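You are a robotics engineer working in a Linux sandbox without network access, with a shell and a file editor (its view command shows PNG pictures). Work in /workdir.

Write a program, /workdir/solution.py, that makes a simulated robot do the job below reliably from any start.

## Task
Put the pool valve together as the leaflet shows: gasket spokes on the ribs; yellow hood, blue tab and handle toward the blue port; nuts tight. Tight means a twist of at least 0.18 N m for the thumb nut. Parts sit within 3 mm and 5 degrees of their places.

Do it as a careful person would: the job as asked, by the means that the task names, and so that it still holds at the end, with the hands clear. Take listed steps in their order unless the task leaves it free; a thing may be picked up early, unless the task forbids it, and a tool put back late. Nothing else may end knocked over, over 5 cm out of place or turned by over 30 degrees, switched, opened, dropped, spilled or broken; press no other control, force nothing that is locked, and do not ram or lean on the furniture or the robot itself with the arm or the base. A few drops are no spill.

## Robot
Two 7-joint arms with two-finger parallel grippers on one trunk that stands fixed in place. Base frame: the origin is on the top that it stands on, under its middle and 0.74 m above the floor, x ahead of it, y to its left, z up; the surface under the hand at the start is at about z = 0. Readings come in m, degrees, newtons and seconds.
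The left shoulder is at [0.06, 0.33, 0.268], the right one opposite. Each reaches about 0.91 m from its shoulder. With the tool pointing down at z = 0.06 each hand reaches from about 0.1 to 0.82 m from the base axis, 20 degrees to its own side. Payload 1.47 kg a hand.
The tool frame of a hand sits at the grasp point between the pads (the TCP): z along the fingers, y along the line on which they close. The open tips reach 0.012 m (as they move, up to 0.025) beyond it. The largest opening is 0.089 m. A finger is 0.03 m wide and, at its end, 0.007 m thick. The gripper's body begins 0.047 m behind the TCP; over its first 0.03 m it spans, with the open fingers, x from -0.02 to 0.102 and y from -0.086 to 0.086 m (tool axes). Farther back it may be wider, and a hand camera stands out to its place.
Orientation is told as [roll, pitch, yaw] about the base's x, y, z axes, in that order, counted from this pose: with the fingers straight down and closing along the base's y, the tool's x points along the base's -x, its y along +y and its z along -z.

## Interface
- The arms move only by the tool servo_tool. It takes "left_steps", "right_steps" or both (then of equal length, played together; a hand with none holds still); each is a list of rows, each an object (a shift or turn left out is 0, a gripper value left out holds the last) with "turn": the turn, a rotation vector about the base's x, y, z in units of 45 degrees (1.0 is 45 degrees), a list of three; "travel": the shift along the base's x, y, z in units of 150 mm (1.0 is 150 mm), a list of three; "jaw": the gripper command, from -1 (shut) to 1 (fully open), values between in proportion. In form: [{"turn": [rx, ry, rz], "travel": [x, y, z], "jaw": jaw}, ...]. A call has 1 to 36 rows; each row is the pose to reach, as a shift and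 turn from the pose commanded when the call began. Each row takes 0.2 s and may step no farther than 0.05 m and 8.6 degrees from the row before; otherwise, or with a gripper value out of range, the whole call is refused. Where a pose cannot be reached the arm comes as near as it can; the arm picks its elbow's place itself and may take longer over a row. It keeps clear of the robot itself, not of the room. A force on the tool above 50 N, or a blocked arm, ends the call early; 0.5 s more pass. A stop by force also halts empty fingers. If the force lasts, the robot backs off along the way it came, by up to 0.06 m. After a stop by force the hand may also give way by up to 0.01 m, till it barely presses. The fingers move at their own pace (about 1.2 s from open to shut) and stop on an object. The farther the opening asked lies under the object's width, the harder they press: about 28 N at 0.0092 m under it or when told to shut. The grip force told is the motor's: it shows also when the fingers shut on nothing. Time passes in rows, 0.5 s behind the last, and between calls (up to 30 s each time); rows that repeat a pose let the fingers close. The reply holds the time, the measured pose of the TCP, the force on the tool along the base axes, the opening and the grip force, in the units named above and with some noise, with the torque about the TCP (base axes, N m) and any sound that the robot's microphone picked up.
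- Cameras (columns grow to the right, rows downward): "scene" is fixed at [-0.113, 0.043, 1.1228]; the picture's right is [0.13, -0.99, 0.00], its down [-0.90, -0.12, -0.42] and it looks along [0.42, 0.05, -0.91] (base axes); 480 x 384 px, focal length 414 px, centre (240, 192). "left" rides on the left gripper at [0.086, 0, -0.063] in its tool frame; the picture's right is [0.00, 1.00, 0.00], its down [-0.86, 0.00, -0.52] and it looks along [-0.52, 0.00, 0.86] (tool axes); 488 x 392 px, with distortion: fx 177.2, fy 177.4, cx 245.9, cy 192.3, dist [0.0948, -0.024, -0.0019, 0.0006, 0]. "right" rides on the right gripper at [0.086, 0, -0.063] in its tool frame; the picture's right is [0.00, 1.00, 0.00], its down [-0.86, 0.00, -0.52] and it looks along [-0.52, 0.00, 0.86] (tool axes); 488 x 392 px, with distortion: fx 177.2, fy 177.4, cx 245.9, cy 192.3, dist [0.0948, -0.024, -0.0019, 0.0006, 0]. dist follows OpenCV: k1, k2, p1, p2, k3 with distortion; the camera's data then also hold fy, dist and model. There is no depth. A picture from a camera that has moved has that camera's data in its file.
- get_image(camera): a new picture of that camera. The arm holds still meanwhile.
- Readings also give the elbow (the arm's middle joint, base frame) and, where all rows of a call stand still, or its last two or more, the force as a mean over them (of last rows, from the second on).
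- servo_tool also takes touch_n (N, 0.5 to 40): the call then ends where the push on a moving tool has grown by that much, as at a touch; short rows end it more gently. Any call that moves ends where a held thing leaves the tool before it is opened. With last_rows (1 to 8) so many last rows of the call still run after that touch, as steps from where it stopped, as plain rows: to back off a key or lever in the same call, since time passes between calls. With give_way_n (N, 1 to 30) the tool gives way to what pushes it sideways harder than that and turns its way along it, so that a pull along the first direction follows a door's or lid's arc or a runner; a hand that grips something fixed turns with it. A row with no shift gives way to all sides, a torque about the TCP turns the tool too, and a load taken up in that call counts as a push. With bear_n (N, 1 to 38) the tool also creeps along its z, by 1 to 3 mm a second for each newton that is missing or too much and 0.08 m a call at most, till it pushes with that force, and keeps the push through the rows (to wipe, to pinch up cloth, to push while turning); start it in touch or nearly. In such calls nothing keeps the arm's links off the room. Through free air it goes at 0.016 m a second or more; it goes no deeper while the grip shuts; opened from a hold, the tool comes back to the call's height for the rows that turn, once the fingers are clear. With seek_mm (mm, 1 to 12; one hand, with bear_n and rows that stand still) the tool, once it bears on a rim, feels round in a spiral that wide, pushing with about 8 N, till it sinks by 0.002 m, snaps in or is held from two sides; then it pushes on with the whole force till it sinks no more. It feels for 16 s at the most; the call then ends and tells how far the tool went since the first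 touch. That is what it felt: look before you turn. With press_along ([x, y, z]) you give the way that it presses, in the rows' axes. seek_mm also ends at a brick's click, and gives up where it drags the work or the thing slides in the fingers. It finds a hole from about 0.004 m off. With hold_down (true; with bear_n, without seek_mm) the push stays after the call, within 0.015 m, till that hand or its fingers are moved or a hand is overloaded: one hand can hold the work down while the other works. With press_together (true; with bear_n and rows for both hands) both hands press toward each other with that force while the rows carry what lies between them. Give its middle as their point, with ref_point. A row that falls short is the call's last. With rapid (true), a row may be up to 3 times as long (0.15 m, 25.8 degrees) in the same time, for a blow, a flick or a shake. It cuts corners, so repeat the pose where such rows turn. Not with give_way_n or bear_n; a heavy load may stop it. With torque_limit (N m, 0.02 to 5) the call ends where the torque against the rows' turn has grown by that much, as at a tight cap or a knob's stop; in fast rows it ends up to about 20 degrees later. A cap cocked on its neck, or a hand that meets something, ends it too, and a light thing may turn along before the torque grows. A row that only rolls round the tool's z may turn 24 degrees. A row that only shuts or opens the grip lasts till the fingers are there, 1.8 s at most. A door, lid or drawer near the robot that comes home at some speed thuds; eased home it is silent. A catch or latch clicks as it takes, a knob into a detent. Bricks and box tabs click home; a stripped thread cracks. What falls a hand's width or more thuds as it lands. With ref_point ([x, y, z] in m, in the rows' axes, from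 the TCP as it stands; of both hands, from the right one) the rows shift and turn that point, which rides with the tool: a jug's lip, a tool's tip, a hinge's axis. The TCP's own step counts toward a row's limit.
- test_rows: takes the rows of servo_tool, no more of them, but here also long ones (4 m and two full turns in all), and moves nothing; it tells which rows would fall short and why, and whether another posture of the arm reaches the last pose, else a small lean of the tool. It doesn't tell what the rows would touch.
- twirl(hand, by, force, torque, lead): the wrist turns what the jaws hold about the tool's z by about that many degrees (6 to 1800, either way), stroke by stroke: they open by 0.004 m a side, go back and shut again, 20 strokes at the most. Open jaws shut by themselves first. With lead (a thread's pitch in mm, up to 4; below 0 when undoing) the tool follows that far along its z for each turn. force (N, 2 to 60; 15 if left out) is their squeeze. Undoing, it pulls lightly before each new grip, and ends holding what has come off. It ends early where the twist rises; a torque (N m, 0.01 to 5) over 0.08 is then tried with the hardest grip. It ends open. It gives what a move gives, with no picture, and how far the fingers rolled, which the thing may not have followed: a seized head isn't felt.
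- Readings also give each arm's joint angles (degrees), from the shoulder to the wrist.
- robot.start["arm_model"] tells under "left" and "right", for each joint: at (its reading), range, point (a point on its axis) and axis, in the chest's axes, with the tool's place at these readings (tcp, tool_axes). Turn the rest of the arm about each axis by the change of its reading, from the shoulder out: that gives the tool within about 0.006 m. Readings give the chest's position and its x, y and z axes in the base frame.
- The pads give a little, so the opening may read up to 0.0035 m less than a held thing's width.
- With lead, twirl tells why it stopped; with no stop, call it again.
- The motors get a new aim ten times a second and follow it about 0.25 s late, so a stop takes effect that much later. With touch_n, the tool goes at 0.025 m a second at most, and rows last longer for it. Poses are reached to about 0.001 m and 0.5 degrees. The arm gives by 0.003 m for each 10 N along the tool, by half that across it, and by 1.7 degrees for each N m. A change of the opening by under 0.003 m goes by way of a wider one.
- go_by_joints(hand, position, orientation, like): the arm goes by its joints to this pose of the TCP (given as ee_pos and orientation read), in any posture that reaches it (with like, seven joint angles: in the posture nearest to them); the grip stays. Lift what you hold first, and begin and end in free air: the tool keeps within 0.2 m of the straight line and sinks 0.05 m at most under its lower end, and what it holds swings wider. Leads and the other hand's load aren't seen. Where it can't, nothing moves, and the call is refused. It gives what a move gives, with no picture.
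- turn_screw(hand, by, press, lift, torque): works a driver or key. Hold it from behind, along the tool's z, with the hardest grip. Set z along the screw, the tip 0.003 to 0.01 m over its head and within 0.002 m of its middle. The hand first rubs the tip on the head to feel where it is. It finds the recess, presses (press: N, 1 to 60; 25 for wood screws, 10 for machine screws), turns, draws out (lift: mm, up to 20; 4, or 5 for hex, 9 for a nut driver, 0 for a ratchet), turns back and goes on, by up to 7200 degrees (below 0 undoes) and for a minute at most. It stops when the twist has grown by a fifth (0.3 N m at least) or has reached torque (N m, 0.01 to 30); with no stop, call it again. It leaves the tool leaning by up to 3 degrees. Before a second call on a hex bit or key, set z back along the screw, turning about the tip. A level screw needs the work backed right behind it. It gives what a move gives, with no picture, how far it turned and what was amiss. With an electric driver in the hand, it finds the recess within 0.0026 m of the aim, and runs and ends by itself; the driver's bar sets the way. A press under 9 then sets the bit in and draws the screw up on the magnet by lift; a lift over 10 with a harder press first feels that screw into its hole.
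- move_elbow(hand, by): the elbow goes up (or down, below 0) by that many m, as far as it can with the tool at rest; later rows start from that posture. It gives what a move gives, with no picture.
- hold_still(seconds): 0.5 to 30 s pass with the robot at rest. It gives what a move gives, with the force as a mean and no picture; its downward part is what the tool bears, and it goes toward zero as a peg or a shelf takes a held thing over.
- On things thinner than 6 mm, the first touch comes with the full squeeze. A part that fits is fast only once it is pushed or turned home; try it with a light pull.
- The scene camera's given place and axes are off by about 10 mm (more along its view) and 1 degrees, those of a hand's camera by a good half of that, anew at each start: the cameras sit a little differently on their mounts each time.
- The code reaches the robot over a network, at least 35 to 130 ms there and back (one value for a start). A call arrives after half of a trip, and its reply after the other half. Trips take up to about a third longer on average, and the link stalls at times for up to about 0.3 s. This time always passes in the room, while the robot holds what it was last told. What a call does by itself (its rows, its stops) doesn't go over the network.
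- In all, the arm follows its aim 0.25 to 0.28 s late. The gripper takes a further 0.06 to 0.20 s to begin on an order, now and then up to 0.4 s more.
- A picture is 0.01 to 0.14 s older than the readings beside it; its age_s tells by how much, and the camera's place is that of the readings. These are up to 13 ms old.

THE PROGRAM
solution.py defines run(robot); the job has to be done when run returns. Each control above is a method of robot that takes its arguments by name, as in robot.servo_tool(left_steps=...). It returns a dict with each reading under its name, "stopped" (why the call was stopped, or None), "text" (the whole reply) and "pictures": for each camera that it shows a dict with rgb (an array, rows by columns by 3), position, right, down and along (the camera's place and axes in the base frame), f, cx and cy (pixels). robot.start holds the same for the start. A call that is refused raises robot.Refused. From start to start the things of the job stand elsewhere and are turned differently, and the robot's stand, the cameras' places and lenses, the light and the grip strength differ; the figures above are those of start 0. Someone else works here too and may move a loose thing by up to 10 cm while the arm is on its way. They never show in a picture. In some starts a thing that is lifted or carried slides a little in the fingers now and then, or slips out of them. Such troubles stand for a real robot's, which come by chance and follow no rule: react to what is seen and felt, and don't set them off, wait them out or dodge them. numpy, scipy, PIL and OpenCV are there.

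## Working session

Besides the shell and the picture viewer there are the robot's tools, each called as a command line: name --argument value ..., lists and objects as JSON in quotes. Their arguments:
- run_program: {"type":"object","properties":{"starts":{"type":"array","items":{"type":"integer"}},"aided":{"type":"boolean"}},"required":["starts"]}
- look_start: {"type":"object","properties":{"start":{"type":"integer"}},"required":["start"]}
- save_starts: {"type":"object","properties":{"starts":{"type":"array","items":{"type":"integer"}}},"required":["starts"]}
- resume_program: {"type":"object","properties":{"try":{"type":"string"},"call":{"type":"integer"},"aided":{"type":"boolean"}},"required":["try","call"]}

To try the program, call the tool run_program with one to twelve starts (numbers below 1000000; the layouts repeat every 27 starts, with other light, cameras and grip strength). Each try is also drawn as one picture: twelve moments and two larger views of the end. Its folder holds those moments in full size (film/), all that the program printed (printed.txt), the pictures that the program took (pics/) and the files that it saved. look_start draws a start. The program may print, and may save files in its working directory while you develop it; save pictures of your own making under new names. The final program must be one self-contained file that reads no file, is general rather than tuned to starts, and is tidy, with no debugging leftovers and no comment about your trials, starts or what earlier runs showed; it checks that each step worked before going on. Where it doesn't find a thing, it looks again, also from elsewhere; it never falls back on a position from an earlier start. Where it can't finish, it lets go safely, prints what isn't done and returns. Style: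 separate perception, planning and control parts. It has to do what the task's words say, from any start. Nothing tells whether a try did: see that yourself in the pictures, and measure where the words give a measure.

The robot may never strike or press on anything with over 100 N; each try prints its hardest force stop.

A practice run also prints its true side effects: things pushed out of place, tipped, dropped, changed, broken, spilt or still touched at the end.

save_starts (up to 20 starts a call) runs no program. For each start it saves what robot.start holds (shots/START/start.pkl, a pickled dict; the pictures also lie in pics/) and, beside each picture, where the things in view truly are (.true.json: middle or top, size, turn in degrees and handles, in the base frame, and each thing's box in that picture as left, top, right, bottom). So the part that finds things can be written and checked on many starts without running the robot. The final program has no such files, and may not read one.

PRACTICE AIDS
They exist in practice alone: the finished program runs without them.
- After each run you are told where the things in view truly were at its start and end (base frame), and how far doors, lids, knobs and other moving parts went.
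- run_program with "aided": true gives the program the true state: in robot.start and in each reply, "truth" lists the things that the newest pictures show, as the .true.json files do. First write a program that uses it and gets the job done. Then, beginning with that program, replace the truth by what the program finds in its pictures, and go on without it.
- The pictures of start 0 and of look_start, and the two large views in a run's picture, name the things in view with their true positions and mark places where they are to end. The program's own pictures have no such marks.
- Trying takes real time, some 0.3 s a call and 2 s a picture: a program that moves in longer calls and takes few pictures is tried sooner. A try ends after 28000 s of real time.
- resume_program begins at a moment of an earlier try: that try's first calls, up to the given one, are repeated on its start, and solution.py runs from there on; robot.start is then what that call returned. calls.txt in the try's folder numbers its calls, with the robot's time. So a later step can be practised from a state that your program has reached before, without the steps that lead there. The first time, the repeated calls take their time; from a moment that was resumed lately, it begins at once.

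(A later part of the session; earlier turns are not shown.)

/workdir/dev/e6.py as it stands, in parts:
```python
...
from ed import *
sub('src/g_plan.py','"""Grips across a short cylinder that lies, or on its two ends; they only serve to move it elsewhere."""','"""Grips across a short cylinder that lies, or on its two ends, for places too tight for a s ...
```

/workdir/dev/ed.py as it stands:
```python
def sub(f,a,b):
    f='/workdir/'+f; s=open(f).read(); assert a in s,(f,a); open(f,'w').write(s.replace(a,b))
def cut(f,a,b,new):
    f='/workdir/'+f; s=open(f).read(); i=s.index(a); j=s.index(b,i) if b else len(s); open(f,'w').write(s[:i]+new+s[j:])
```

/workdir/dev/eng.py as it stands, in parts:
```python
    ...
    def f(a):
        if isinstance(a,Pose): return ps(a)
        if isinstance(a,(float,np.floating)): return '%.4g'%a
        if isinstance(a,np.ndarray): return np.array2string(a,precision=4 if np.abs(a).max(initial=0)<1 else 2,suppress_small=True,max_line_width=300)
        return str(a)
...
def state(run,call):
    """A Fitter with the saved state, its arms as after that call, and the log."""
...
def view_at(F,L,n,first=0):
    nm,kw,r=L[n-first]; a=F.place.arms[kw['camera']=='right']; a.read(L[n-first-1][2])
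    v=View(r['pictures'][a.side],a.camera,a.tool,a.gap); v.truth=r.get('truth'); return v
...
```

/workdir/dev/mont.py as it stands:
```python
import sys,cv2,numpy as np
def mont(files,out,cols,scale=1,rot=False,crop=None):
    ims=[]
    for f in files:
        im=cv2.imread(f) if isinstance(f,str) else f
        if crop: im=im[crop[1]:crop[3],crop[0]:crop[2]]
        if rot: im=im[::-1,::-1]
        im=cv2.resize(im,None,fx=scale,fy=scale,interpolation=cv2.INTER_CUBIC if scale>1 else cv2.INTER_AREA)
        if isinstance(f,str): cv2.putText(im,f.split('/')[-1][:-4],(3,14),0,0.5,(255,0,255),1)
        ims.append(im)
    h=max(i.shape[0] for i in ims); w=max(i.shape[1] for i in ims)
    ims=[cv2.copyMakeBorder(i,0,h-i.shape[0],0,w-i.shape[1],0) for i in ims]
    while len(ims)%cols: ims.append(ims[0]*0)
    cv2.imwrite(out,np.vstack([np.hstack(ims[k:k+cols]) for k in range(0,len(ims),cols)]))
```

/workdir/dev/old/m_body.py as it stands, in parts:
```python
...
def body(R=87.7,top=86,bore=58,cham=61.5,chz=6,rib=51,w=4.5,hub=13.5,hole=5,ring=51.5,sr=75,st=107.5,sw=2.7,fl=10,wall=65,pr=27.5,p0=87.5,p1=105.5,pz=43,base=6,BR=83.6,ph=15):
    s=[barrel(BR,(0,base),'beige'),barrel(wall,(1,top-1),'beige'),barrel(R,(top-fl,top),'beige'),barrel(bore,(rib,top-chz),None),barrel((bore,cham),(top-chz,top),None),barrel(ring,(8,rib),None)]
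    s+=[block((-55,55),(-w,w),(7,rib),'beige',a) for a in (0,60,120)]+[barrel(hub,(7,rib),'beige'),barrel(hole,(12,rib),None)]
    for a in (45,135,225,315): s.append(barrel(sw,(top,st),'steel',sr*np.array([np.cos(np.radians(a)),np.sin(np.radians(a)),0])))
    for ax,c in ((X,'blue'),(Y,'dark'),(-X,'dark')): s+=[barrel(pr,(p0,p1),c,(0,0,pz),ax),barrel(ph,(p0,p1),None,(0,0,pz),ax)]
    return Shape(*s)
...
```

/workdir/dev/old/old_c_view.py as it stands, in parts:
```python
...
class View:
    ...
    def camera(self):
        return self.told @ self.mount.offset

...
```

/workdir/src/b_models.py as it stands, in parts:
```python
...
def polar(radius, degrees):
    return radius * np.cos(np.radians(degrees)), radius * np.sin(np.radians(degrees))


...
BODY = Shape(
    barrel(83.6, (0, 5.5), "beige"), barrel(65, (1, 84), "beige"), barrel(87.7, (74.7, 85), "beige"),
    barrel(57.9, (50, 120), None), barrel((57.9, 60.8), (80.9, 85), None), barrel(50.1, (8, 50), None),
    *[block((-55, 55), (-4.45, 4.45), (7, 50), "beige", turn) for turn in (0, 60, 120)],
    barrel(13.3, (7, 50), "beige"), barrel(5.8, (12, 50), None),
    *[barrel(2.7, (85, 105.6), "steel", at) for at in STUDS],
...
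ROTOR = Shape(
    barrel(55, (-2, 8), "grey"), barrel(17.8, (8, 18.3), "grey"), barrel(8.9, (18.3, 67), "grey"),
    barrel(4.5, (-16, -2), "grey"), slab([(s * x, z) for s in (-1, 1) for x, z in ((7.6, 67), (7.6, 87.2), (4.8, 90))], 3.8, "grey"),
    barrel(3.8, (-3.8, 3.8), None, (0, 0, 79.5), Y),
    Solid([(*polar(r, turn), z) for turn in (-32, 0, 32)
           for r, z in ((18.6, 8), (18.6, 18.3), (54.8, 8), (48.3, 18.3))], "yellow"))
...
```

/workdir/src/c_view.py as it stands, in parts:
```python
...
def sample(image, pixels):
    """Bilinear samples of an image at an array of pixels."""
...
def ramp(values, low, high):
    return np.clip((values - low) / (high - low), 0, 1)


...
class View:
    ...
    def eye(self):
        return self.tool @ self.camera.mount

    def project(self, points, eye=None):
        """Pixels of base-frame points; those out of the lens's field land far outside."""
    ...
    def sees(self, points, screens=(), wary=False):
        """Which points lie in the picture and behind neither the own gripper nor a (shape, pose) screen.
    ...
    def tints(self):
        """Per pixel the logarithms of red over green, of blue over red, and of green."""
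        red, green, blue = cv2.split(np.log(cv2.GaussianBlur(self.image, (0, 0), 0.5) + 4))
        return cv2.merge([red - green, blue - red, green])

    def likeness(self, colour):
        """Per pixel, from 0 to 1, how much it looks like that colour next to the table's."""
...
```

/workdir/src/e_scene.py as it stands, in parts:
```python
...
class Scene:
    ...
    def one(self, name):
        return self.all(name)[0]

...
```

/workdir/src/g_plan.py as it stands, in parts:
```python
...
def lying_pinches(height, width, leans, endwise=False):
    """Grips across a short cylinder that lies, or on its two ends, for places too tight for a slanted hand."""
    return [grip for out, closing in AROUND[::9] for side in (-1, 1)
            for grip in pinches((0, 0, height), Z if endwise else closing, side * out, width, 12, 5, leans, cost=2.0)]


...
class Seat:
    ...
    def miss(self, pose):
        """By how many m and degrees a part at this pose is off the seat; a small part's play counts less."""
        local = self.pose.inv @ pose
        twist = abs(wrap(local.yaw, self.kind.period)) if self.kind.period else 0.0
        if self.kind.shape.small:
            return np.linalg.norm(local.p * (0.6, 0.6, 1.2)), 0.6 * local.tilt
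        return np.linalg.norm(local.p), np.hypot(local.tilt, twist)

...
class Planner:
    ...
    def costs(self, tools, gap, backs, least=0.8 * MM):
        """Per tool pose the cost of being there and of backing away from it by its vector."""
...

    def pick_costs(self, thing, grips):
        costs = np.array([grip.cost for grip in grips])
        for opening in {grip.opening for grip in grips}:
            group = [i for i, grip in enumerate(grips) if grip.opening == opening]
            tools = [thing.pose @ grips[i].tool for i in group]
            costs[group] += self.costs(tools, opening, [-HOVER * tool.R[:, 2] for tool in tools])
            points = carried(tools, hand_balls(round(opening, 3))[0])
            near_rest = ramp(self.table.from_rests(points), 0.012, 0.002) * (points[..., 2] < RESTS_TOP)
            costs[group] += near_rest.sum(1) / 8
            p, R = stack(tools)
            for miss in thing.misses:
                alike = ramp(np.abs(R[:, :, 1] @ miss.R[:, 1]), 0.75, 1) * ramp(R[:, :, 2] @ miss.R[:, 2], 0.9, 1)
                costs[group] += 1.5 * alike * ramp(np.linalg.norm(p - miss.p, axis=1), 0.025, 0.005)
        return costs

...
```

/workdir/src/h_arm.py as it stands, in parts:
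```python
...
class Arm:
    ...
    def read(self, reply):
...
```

```bash
cd /workdir && cat > /tmp/e.py <<'EOF'
import sys; sys.path.append('dev')
from ed import sub
sub('src/g_plan.py','side * out, width, 12, 5, leans, cost=2.0)]','side * out, width, 12, 8, leans, 4.5, 2.0)]')
sub('src/g_plan.py','''            for miss in thing.misses:
                alike = ramp(np.abs(R[:, :, 1] @ miss.R[:, 1]), 0.75, 1) * ramp(R[:, :, 2] @ miss.R[:, 2], 0.9, 1)
                costs[group] += 1.5 * alike * ramp(np.linalg.norm(p - miss.p, axis=1), 0.025, 0.005)
''','''            failures = sum(ramp(np.abs(R[:, :, 1] @ miss.R[:, 1]), 0.75, 1) * ramp(R[:, :, 2] @ miss.R[:, 2], 0.9, 1)
                           * ramp(np.linalg.norm(p - miss.p, axis=1), 0.025, 0.005) for miss in thing.misses)
            costs[group] += np.where(failures < 1.6, 1.5 * failures, np.inf)
''')
sub('src/g_plan.py','''    def pick_costs(self, thing, grips):
''','''    def pick_costs(self, thing, grips):
        """Per grip the cost of taking a thing with it; one that is like two that missed is ruled out."""
''')
EOF
python3 /tmp/e.py; cat dev/show.sh; for s in 153 162 165 158; do echo == $s; grep -n "FAULT\|find\|track\|INSPECT\|SETBACK\|picture" runs/035_start$s/notes.txt | awk '/FAULT drop/{c++} c>=1' | cut -c1-170 | head -70; done
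```

```text
#!/bin/bash
# show.sh RUN [from-pattern] : the notes, shortened
f=$(ls -d /workdir/runs/$1*/ | tail -1)notes.txt
sed -n "/${2:-STEP}/,\$p" $f | grep -v "picture\|stock\| call .*changed by as much" | sed -E 's/stopped in row [0-9]+ \([a-z]+ hand\): //; s/the force on the tool changed by as much as was asked/TOUCH/; s/; the commanded pose.*(got|one)//; s/ +/ /g; s/\[ /[/g; s/ None//' | grep -v "${3:-zzzz}" | cut -c1-${W:-230}
== 153
133: 240.6 FAULT drop washer (385.7 139.3 239.7 y-37.1 t0.4) 0.06102 | err [-123.3 -279.7  239.7] true y75 t0
134: 241.8 SETBACK let go on purpose 
136: 245.3   picture 140 left 
138: 250.3   picture 143 left 
139: 250.3 find washer [0.3857 0.1393 0.2427] 0 (403.5 152.6 83.9 y-1.1 t0.2) | err [89.5 26.6 15.9] true y96 t180
141: 256.1   picture 146 left 
143: 261.2   picture 149 left 
144: 261.2 find washer [ 0.3401  0.1    -0.    ] 0 None 
146: 267.2   picture 154 left 
148: 272.2   picture 157 left 
149: 272.2 find washer [0.45 0.1  0.  ] 0 None 
151: 278.8   picture 160 left 
153: 284.0   picture 163 left 
154: 284.0 find washer [0.2 0.1 0. ] 0 None 
156: 288.3   picture 166 left 
158: 293.4   picture 169 left 
159: 293.4 find washer [0.45  0.328 0.   ] 0 None 
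161: 297.8   picture 172 left 
163: 301.5   picture 175 left 
164: 301.5 find washer [0.2   0.328 0.   ] 0 None 
167: 308.6   picture 179 right 
169: 313.6   picture 182 right 
170: 313.6 find washer [ 0.45  -0.128  0.   ] 0.1949 (280.5 -287.8 10.0 y-0.2 t0.4) | err [ -33.4 -413.8  -58. ] true y96 t180
172: 318.2   picture 185 right 
174: 324.7   picture 190 right 
175: 324.7 find washer [ 0.2   -0.128  0.   ] 0.1734 (279.0 -288.6 9.2 y-0.1 t0.0) | err [ -35.  -414.6  -58.8] true y96 t180
178: 333.2   picture 194 left 
180: 338.2   picture 197 left 
181: 338.2 find washer [0.45  0.556 0.   ] 0 None 
183: 342.7   picture 200 left 
185: 349.2   picture 205 left 
186: 349.2 find washer [0.2   0.556 0.   ] 0 None 
189: 357.1   picture 209 right 
191: 362.1   picture 212 right 
192: 362.1 find washer [ 0.45  -0.356  0.   ] 0.141 (245.8 -374.7 10.4 y0.1 t0.3) | err [ -68.2 -500.7  -57.6] true y96 t180
194: 366.8   picture 215 right 
196: 370.4   picture 218 right 
197: 370.4 find washer [ 0.2   -0.356  0.   ] 0.1881 (251.1 -355.2 10.3 y0.1 t0.5) | err [ -62.9 -481.2  -57.7] true y96 t180
200: 378.4   picture 222 left 
202: 383.4   picture 225 left 
203: 383.4 find washer [0.349  0.1    0.0528] 0 (320.0 126.5 78.9 y-5.0 t1.5) | err [ 6.   0.5 10.9] true y96 t180
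218:    self.place.find(thing.kind.name, [thing.middle])
220:  File "solution.py", line 1915, in find
== 162
128: 245.4 FAULT drop spring (344.2 102.2 196.8 y-44.3 t0.2) 0.01031 | err [-123.8 -311.8  196.8] true y89 t0
129: 246.7 SETBACK let go on purpose 
131: 250.2   picture 140 left 
133: 255.2   picture 143 left 
134: 255.2 find spring [0.3442 0.1022 0.2088] 0.6592 (375.0 90.5 83.9 y-152.7 t89.0) | err [-8.5  7.2  1.1] true y-144 t90
136: 264.8   picture 146 left 
138: 271.2   picture 149 left 
139: 271.2   track spring 0.7489 (367.3 97.6 82.1 y-153.0 t89.1) 1 | err [-16.2  14.3  -0.7] true y-144 t90
142: 277.4   picture 152 left 
144: 281.8   picture 155 left 
145: 281.8   track spring 0.5031 (360.4 113.7 92.8 y-66.4 t89.3) 1 | err [-28.6  14.9   9.9] true y-144 t90
149: 293.9   picture 159 right 
150: 293.9   track spring 0.5952 (337.4 100.4 86.3 y8.5 t1.3) 1 | err [-40.6   6.7  15.3] true y-144 t90
151: 297.5   picture 162 right 
152: 297.5 INSPECT spring 0.8531 (334.6 98.4 85.2 y0.2 t3.1) [3.57 1.86] 1 | err [-43.5   5.   14.2] true y-144 t90
154: 305.4   picture 167 right 
155: 305.4 INSPECT spring 0.8065 (337.4 100.2 76.6 y-0.2 t1.5) [9.31 0.87] 2 | err [-40.8   6.3   5.6] true y-144 t90
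156: 305.4 SETBACK the spring does not sit right 
159: 309.8   picture 170 right 
161: 314.1   picture 173 right 
162: 314.1   track spring 0.4372 (321.6 110.7 93.0 y61.7 t91.1) 3 | err [-45.9  11.    9.7] true y-144 t90
165: 320.6   picture 176 right 
167: 324.6   picture 179 right 
168: 324.6   track spring 0.486 (335.9 98.9 93.2 y-92.8 t90.0) 1 | err [-54.1   5.5  10.2] true y-144 t90
171: 333.3   picture 182 right 
173: 337.5   picture 185 right 
174: 337.5   track spring 0.3386 (321.6 99.9 93.2 y-115.9 t90.1) 1 | err [-67.2  11.2  10.2] true y-144 t90
177: 347.1   picture 188 right 
179: 350.5   picture 191 right 
180: 350.5   track spring 0.4554 (324.0 93.1 83.2 y-92.8 t89.4) 2 | err [-66.   -0.3   0.3] true y-144 t90
183: 358.8   picture 194 right 
185: 362.8   picture 197 right 
186: 362.8   track spring 0.4475 (311.0 93.3 83.6 y-105.1 t81.4) 2 | err [-78.5   2.4   2.3] true y-144 t90
189: 369.9   picture 200 right 
191: 374.3   picture 203 right 
192: 374.3   track spring 0.5175 (310.3 113.4 81.9 y0.5 t90.2) 2 | err [-67.6   7.4  -1.1] true y-144 t90
195: 380.9   picture 206 right 
197: 385.3   picture 209 right 
198: 385.3   track spring 0.3663 (313.3 91.3 84.2 y174.0 t92.9) 4 | err [-63.4   9.2   0.6] true y-144 t90
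201: 392.6   picture 212 right 
203: 396.8   picture 215 right 
204: 396.8   track spring 0.4692 (299.8 119.9 86.3 y-6.9 t90.4) 1 | err [-79.6  14.    3.2] true y-144 t90
207: 404.2   picture 218 right 
209: 408.4   picture 221 right 
210: 408.4   track spring 0.5169 (309.6 104.9 66.7 y3.2 t1.4) 3 | err [-68.3  10.7  -4.3] true y-144 t90
213: 413.8   picture 224 right 
215: 417.4   picture 227 right 
216: 417.4   track spring 0.2341 (308.6 103.3 69.5 y5.6 t9.7) 4 | err [-67.5   9.8  -1.7] true y-144 t90
217: 417.4 SETBACK the spring is not where it was seen 
220: 429.4   picture 233 left 
222: 434.6   picture 236 left 
223: 434.6 find spring [0.3097 0.1047 0.0787] 0.8119 (370.9 95.1 82.8 y-146.5 t88.9) | err [-13.7  11.1   0.1] true y-144 t90
226: 441.3   picture 239 left 
228: 445.7   picture 242 left 
229: 445.7   track spring 0.7682 (344.3 99.0 91.9 y126.1 t87.2) 1 | err [-24.   12.    9.5] true y-144 t90
232: 452.7   picture 245 left 
234: 457.1   picture 248 left 
235: 457.1   track spring 0.2366 (350.3 102.4 89.8 y130.1 t89.2) 3 | err [-18.5  16.2   6.9] true y-144 t90
236: 457.1 SETBACK the spring is not where it was seen 
238: 465.4   picture 253 left 
240: 470.4   picture 256 left 
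241: 470.4 find spring [0.354  0.106  0.0925] 0.849 (371.2 104.6 82.7 y34.8 t91.8) | err [-0.   0.7 -0.7] true y-144 t90
242: 470.4 SETBACK there is no way to take the spring as it seems to lie 
244: 479.8   picture 261 left 
246: 484.8   picture 264 left 
247: 484.8 find spring [0.378  0.0947 0.0823] 0.7565 (371.6 104.8 82.4 y32.7 t90.9) | err [ 0.1  0.7 -0.8] true y-144 t90
248: 484.8 SETBACK there is no way to take the spring as it seems to lie 
250: 492.6   picture 267 left 
252: 497.6   picture 270 left 
253: 497.6 find spring [0.3781 0.0947 0.0822] 0.6155 (384.6 84.7 82.8 y-146.4 t88.9) | err [-0.1  0.7 -0. ] true y-144 t90
== 165
125: 225.9 FAULT drop spring (335.5 -99.9 196.5 y28.7 t0.1) 0.0106 | err [117.5 -78.9 196.5] true y17 t0
126: 227.1 SETBACK let go on purpose 
129: 234.5   picture 142 right 
131: 239.4   picture 145 right 
132: 239.4 find spring [ 0.3355 -0.0999  0.2085] 0.203 (300.6 -107.4 85.5 y109.6 t90.9) | err [-26.1  -3.3 -10.7] true y33 t0
134: 248.2   picture 148 right 
136: 253.1   picture 151 right 
137: 253.1 find spring [ 0.34   -0.1001 -0.    ] 0 None 
139: 258.2   picture 154 right 
141: 263.1   picture 157 right 
142: 263.1 find spring [ 0.45 -0.1   0.  ] 0 None 
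144: 267.9   picture 160 right 
146: 273.0   picture 163 right 
147: 273.0 find spring [ 0.2 -0.1  0. ] 0 None 
150: 281.3   picture 167 left 
152: 286.2   picture 170 left 
153: 286.2 find spring [0.45  0.128 0.   ] 0 None 
156: 293.0   picture 174 right 
158: 297.9   picture 177 right 
159: 297.9 find spring [ 0.45  -0.328  0.   ] 0 None 
162: 306.0   picture 183 left 
164: 310.9   picture 186 left 
165: 310.9 find spring [0.2   0.128 0.   ] 0 None 
168: 318.1   picture 190 right 
170: 321.6   picture 193 right 
171: 321.6 find spring [ 0.2   -0.328  0.   ] 0 None 
174: 328.0   picture 197 left 
176: 333.0   picture 200 left 
177: 333.0 find spring [0.45  0.356 0.   ] 0 None 
180: 339.5   picture 204 right 
182: 344.4   picture 207 right 
183: 344.4 find spring [ 0.45  -0.556  0.   ] 0.2212 (333.2 -390.0 15.6 y-0.1 t0.4) | err [  -4.8 -290.1  -68.4] true y33 t0
185: 349.4   picture 210 right 
187: 354.3   picture 213 right 
188: 354.3   track spring 0.2628 (275.2 -393.2 33.2 y142.8 t89.2) 2 | err [ -55.6 -283.6  -62.6] true y33 t0
191: 362.2   picture 217 left 
193: 365.7   picture 220 left 
194: 365.7 find spring [0.2   0.356 0.   ] 0 None 
197: 373.6   picture 224 right 
199: 378.6   picture 227 right 
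200: 378.6 find spring [ 0.2   -0.556  0.   ] 0.2142 (319.0 -413.2 32.5 y149.0 t89.6) | err [ -12.8 -303.   -63.4] true y33 t0
202: 383.6   picture 230 right 
204: 388.7   picture 233 right 
205: 388.7   track spring 0.2099 (327.2 -396.2 15.1 y-121.6 t89.0) 2 | err [ -21.  -289.9  -80.7] true y33 t0
207: 392.9   picture 236 right 
209: 397.8   picture 239 right 
210: 397.8 find spring [ 0.3489 -0.1002  0.0528] 0.3365 (322.2 -99.0 83.8 y-76.4 t87.5) | err [-27.4  -1.8 -11.7] true y33 t0
212: 406.4   picture 242 right 
214: 412.7   picture 245 right 
215: 412.7   track spring 0.2936 (301.0 -91.7 82.8 y83.4 t90.7) 2 | err [-25.1   6.9 -13.3] true y33 t0
230:    self.place.find(thing.kind.name, [thing.middle])
232:  File "solution.py", line 1915, in find
== 158
101: 187.1 FAULT drop washer (285.3 -6.3 198.2 y21.8 t0.2) 0.05862 | err [141.4 -24.3 198.2] true y-29 t0
102: 188.1 SETBACK let go on purpose 
105: 196.0   picture 112 right 
107: 201.0   picture 115 right 
108: 201.0 find washer [ 0.2854 -0.0063  0.2012] 0.898 (303.4 -1.6 68.8 y0.0 t0.3) | err [-0.6  0.3  0.8] true y-166 t180
111: 205.5   picture 118 right 
113: 209.7   picture 121 right 
114: 209.7   track washer 0.3691 (303.9 -2.2 67.8 y0.6 t0.9) 2 | err [-0.1 -0.1 -0.2] true y-166 t180
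119: 226.0   picture 130 right 
129: 240.7   picture 140 right 
130: 240.7 INSPECT washer 0.8534 (340.7 1.2 79.1 y-135.0 t0.4) [1.34 0.23] 1 | err [0.7 1.2 1.1] true y60 t180
134: 246.0   picture 143 right 
136: 250.0   picture 146 right 
137: 250.0   track spring 0.7048 (457.6 145.2 -0.3 y6.5 t0.5) 2 | err [ 0.7  0.2 -0.3] true y-83 t0
141: 261.7 FAULT drop spring (392.5 60.8 199.0 y-0.1 t0.2) 0.08513 | err [-64.5 -84.2 199. ] true y-83 t0
142: 262.9 SETBACK let go on purpose 
145: 271.0   picture 157 left 
147: 276.1   picture 160 left 
148: 276.1 find spring [0.3925 0.0608 0.211 ] 0.1664 (320.0 -28.9 83.2 y-147.2 t89.7) | err [-77.5 -78.9 -13.8] true y-101 t0
151: 287.5   picture 164 right 
153: 292.6   picture 167 right 
154: 292.6 find spring [ 0.3401 -0.0001 -0.    ] 0 None 
157: 301.2   picture 171 left 
159: 306.2   picture 174 left 
160: 306.2 find spring [0.45  0.002 0.   ] 0 (378.0 178.0 0.0 y0.0 t0.0) | err [-13. 118. -85.] true y-101 t0
162: 310.6   picture 177 left 
164: 315.7   picture 180 left 
165: 315.7 find spring [0.45  0.229 0.   ] 0 None 
167: 322.9   picture 184 left 
169: 328.2   picture 187 left 
170: 328.2 find spring [0.2   0.002 0.   ] 0 None 
172: 331.8   picture 190 left 
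174: 335.4   picture 193 left 
175: 335.4 find spring [0.2   0.229 0.   ] 0 None 
178: 342.4   picture 197 right 
180: 347.4   picture 200 right 
181: 347.4 find spring [ 0.45  -0.225  0.   ] 0 None 
183: 351.3   picture 203 right 
185: 354.9   picture 206 right 
186: 354.9 find spring [ 0.2   -0.225  0.   ] 0 None 
189: 361.9   picture 210 left 
191: 366.9   picture 213 left 
192: 366.9 find spring [0.45  0.456 0.   ] 0 None 
194: 370.7   picture 216 left 
196: 374.3   picture 219 left 
197: 374.3 find spring [0.2   0.456 0.   ] 0 None 
200: 383.3   picture 225 right 
202: 388.3   picture 228 right 
203: 388.3 find spring [ 0.45  -0.452  0.   ] 0 None 
205: 393.3   picture 231 right 
207: 396.9   picture 234 right 
208: 396.9 find spring [ 0.2   -0.452  0.   ] 0.1924 (320.1 -335.0 22.2 y117.4 t89.2) 
210: 401.9   picture 237 right 
212: 407.0   picture 240 right 
213: 407.0 find spring [ 0.349  -0.0001  0.0528] 0.03044 (339.7 36.0 83.2 y-14.5 t90.0) | err [-54.3 -35.6 -13.8] true y-101 t0
228:    self.place.find(thing.kind.name, [thing.middle])
230:  File "solution.py", line 1915, in find
```

```bash
cd /workdir && cat > dev/t102.py <<'EOF'
exec(open('/workdir/dev/eng.py').read())
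import os
def case(run,pics):
    calls=sorted(int(f.split('_')[-1][:-4]) for f in glob.glob(f'/workdir/runs/{run}/state_*.pkl'))
    F,L=state(run,max(c for c in calls if c<pics[0]))
    return F,[view_at(F,L,n) for n in pics],L
def crop(v,centre,half,img=None,size=380):
    px=v.project(centre[None])[0]; h=int(half*177/np.linalg.norm(v.eye.p-centre)*1.1)
    im=v.image[...,::-1] if img is None else img
    c=cv2.getRectSubPix(np.ascontiguousarray(im,np.float32),(2*h,2*h),(float(px[0]),float(px[1])))
    c=cv2.resize(c,(size,size),interpolation=cv2.INTER_CUBIC).clip(0,255).astype(np.uint8)
    return c if c.ndim==3 else cv2.cvtColor(c,cv2.COLOR_GRAY2BGR)
CASES=[('035_start153',(140,143)),('035_start158',(112,115)),('035_start162',(140,143)),('035_start165',(142,145)),('035_start158',(157,160)),('035_start162',(146,149))]
if __name__=='__main__':
    ims=[]
    for run,pics in CASES:
        F,V,L=case(run,pics); c=F.scene.one('body').pose((0,0,0.08))
        ims+=[crop(v,c,0.095) for v in V]
    mont(ims,'/workdir/o.png',4)
EOF
OPENBLAS_NUM_THREADS=1 python3 dev/t102.py
```

```text
(no output)
```

View /workdir/o.png

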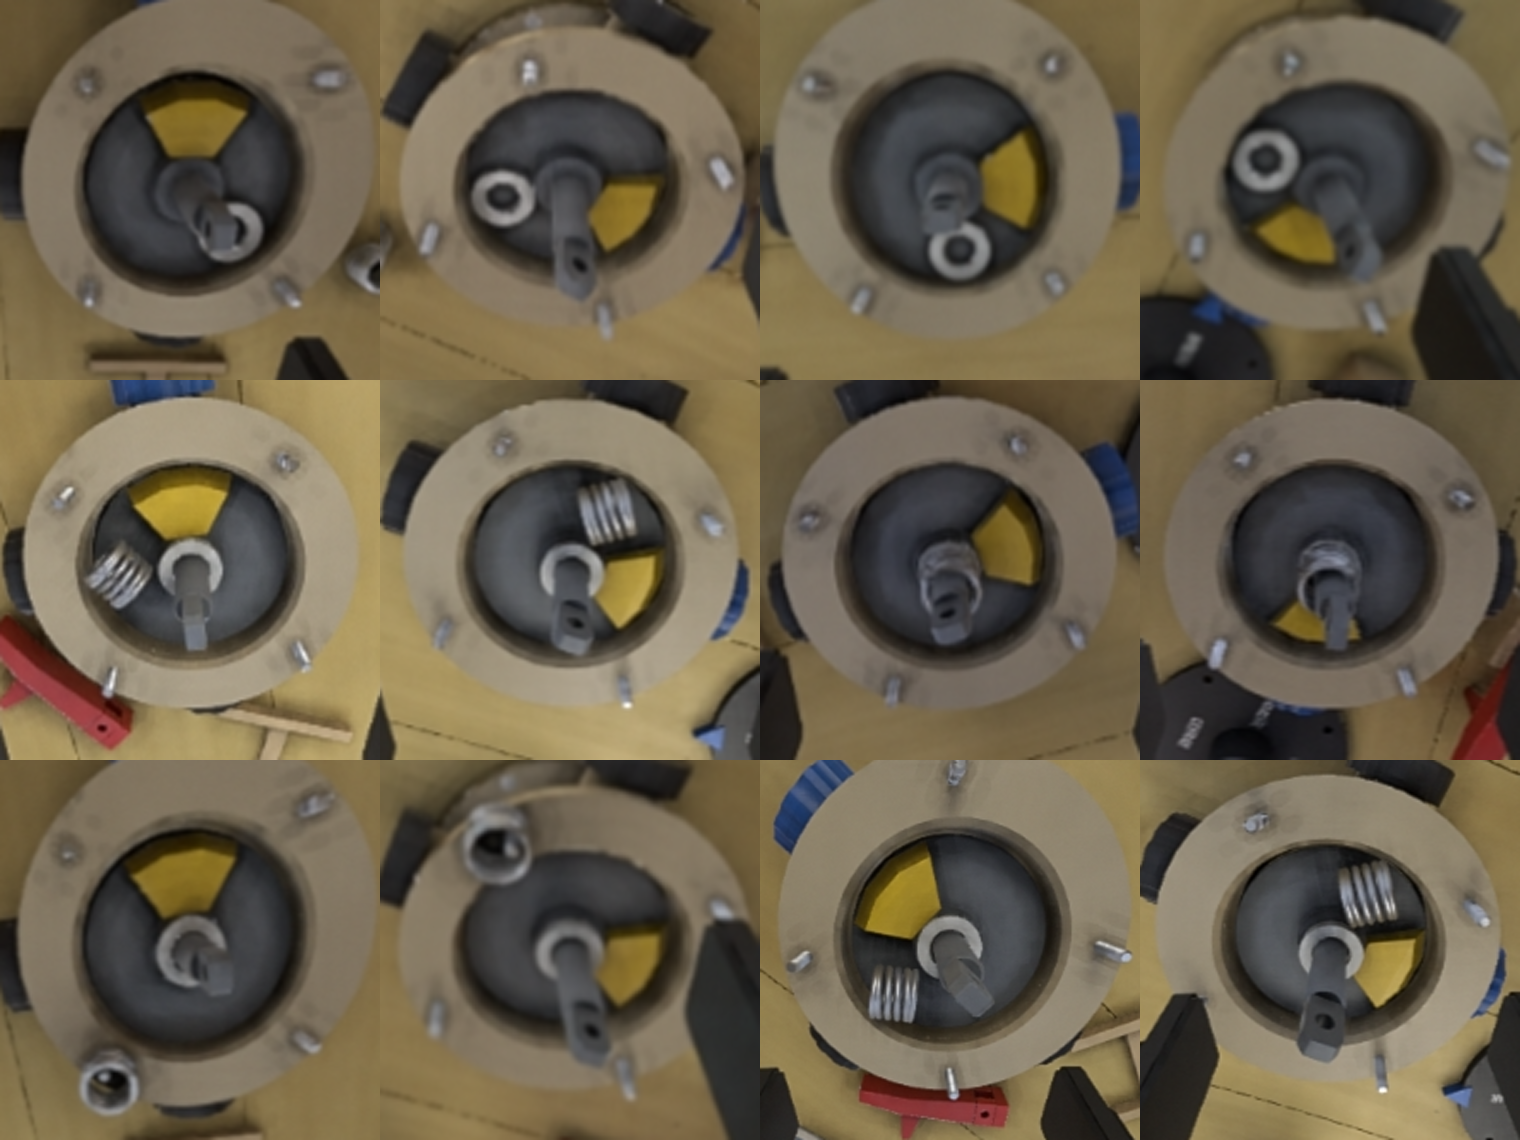

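```bash
cd /workdir && cat > dev/t103.py <<'EOF'
exec(open('/workdir/dev/t102.py').read().split("if __name__")[0])
def silhouette(v,points):
    m=np.zeros(v.image.shape[:2],np.uint8); cv2.fillConvexPoly(m,cv2.convexHull(v.project(points).astype(np.int32)),1); return m>0
ims=[]
for run,pics in CASES[:5]:
    F,V,L=case(run,pics); c=F.scene.one('body').pose((0,0,0.08)); body=F.scene.one('body').pose; rot=F.scene.one('rotor').pose
    v=V[1]
    red,cool,light=cv2.split(v.tints()-v.camera.table_tint)
    ring=np.array([(*polar(0.072,t),0.085) for t in range(0,360,10)]); disc=np.array([(*polar(0.035,t),0.068) for t in range(60,300,10)])
    S=[('b',BODY,body),('r',ROTOR,rot)]
    for nm,P in (('ring',body(ring)),('disc',body(disc))):
        P=P[v.sees(P,[(BODY,body),(ROTOR,rot)])]; s=sample(v.tints()-v.camera.table_tint,v.project(P)); print(run,nm,len(P),np.median(s,0),s.std(0))
    ims+=[crop(v,c,0.095,size=300),crop(v,c,0.095,255*v.likeness('steel'),300),crop(v,c,0.095,255*v.likeness('white'),300),crop(v,c,0.095,255*cool/0.9,300),crop(v,c,0.095,255*(light+1)/1.6,300)]
mont(ims,'/workdir/o.png',5)
EOF
OPENBLAS_NUM_THREADS=1 python3 dev/t103.py
```

```text
035_start153 ring 36 [-0.04  0.28  0.01] [0.01 0.03 0.09]
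035_start153 disc 23 [-0.15  0.6  -0.53] [0.01 0.04 0.27]
035_start158 ring 34 [-0.05  0.31 -0.03] [0.01 0.02 0.1 ]
035_start158 disc 23 [-0.17  0.66 -0.55] [0.02 0.04 0.19]
035_start162 ring 35 [-0.05  0.29  0.04] [0.01 0.02 0.08]
035_start162 disc 22 [-0.15  0.6  -0.37] [0.01 0.03 0.21]
035_start165 ring 35 [-0.05  0.31 -0.09] [0.01 0.02 0.1 ]
035_start165 disc 24 [-0.17  0.64 -0.65] [0.01 0.03 0.04]
035_start158 ring 30 [-0.04  0.28 -0.04] [0.03 0.07 0.27]
035_start158 disc 23 [-0.14  0.59 -0.54] [0.01 0.02 0.06]
```

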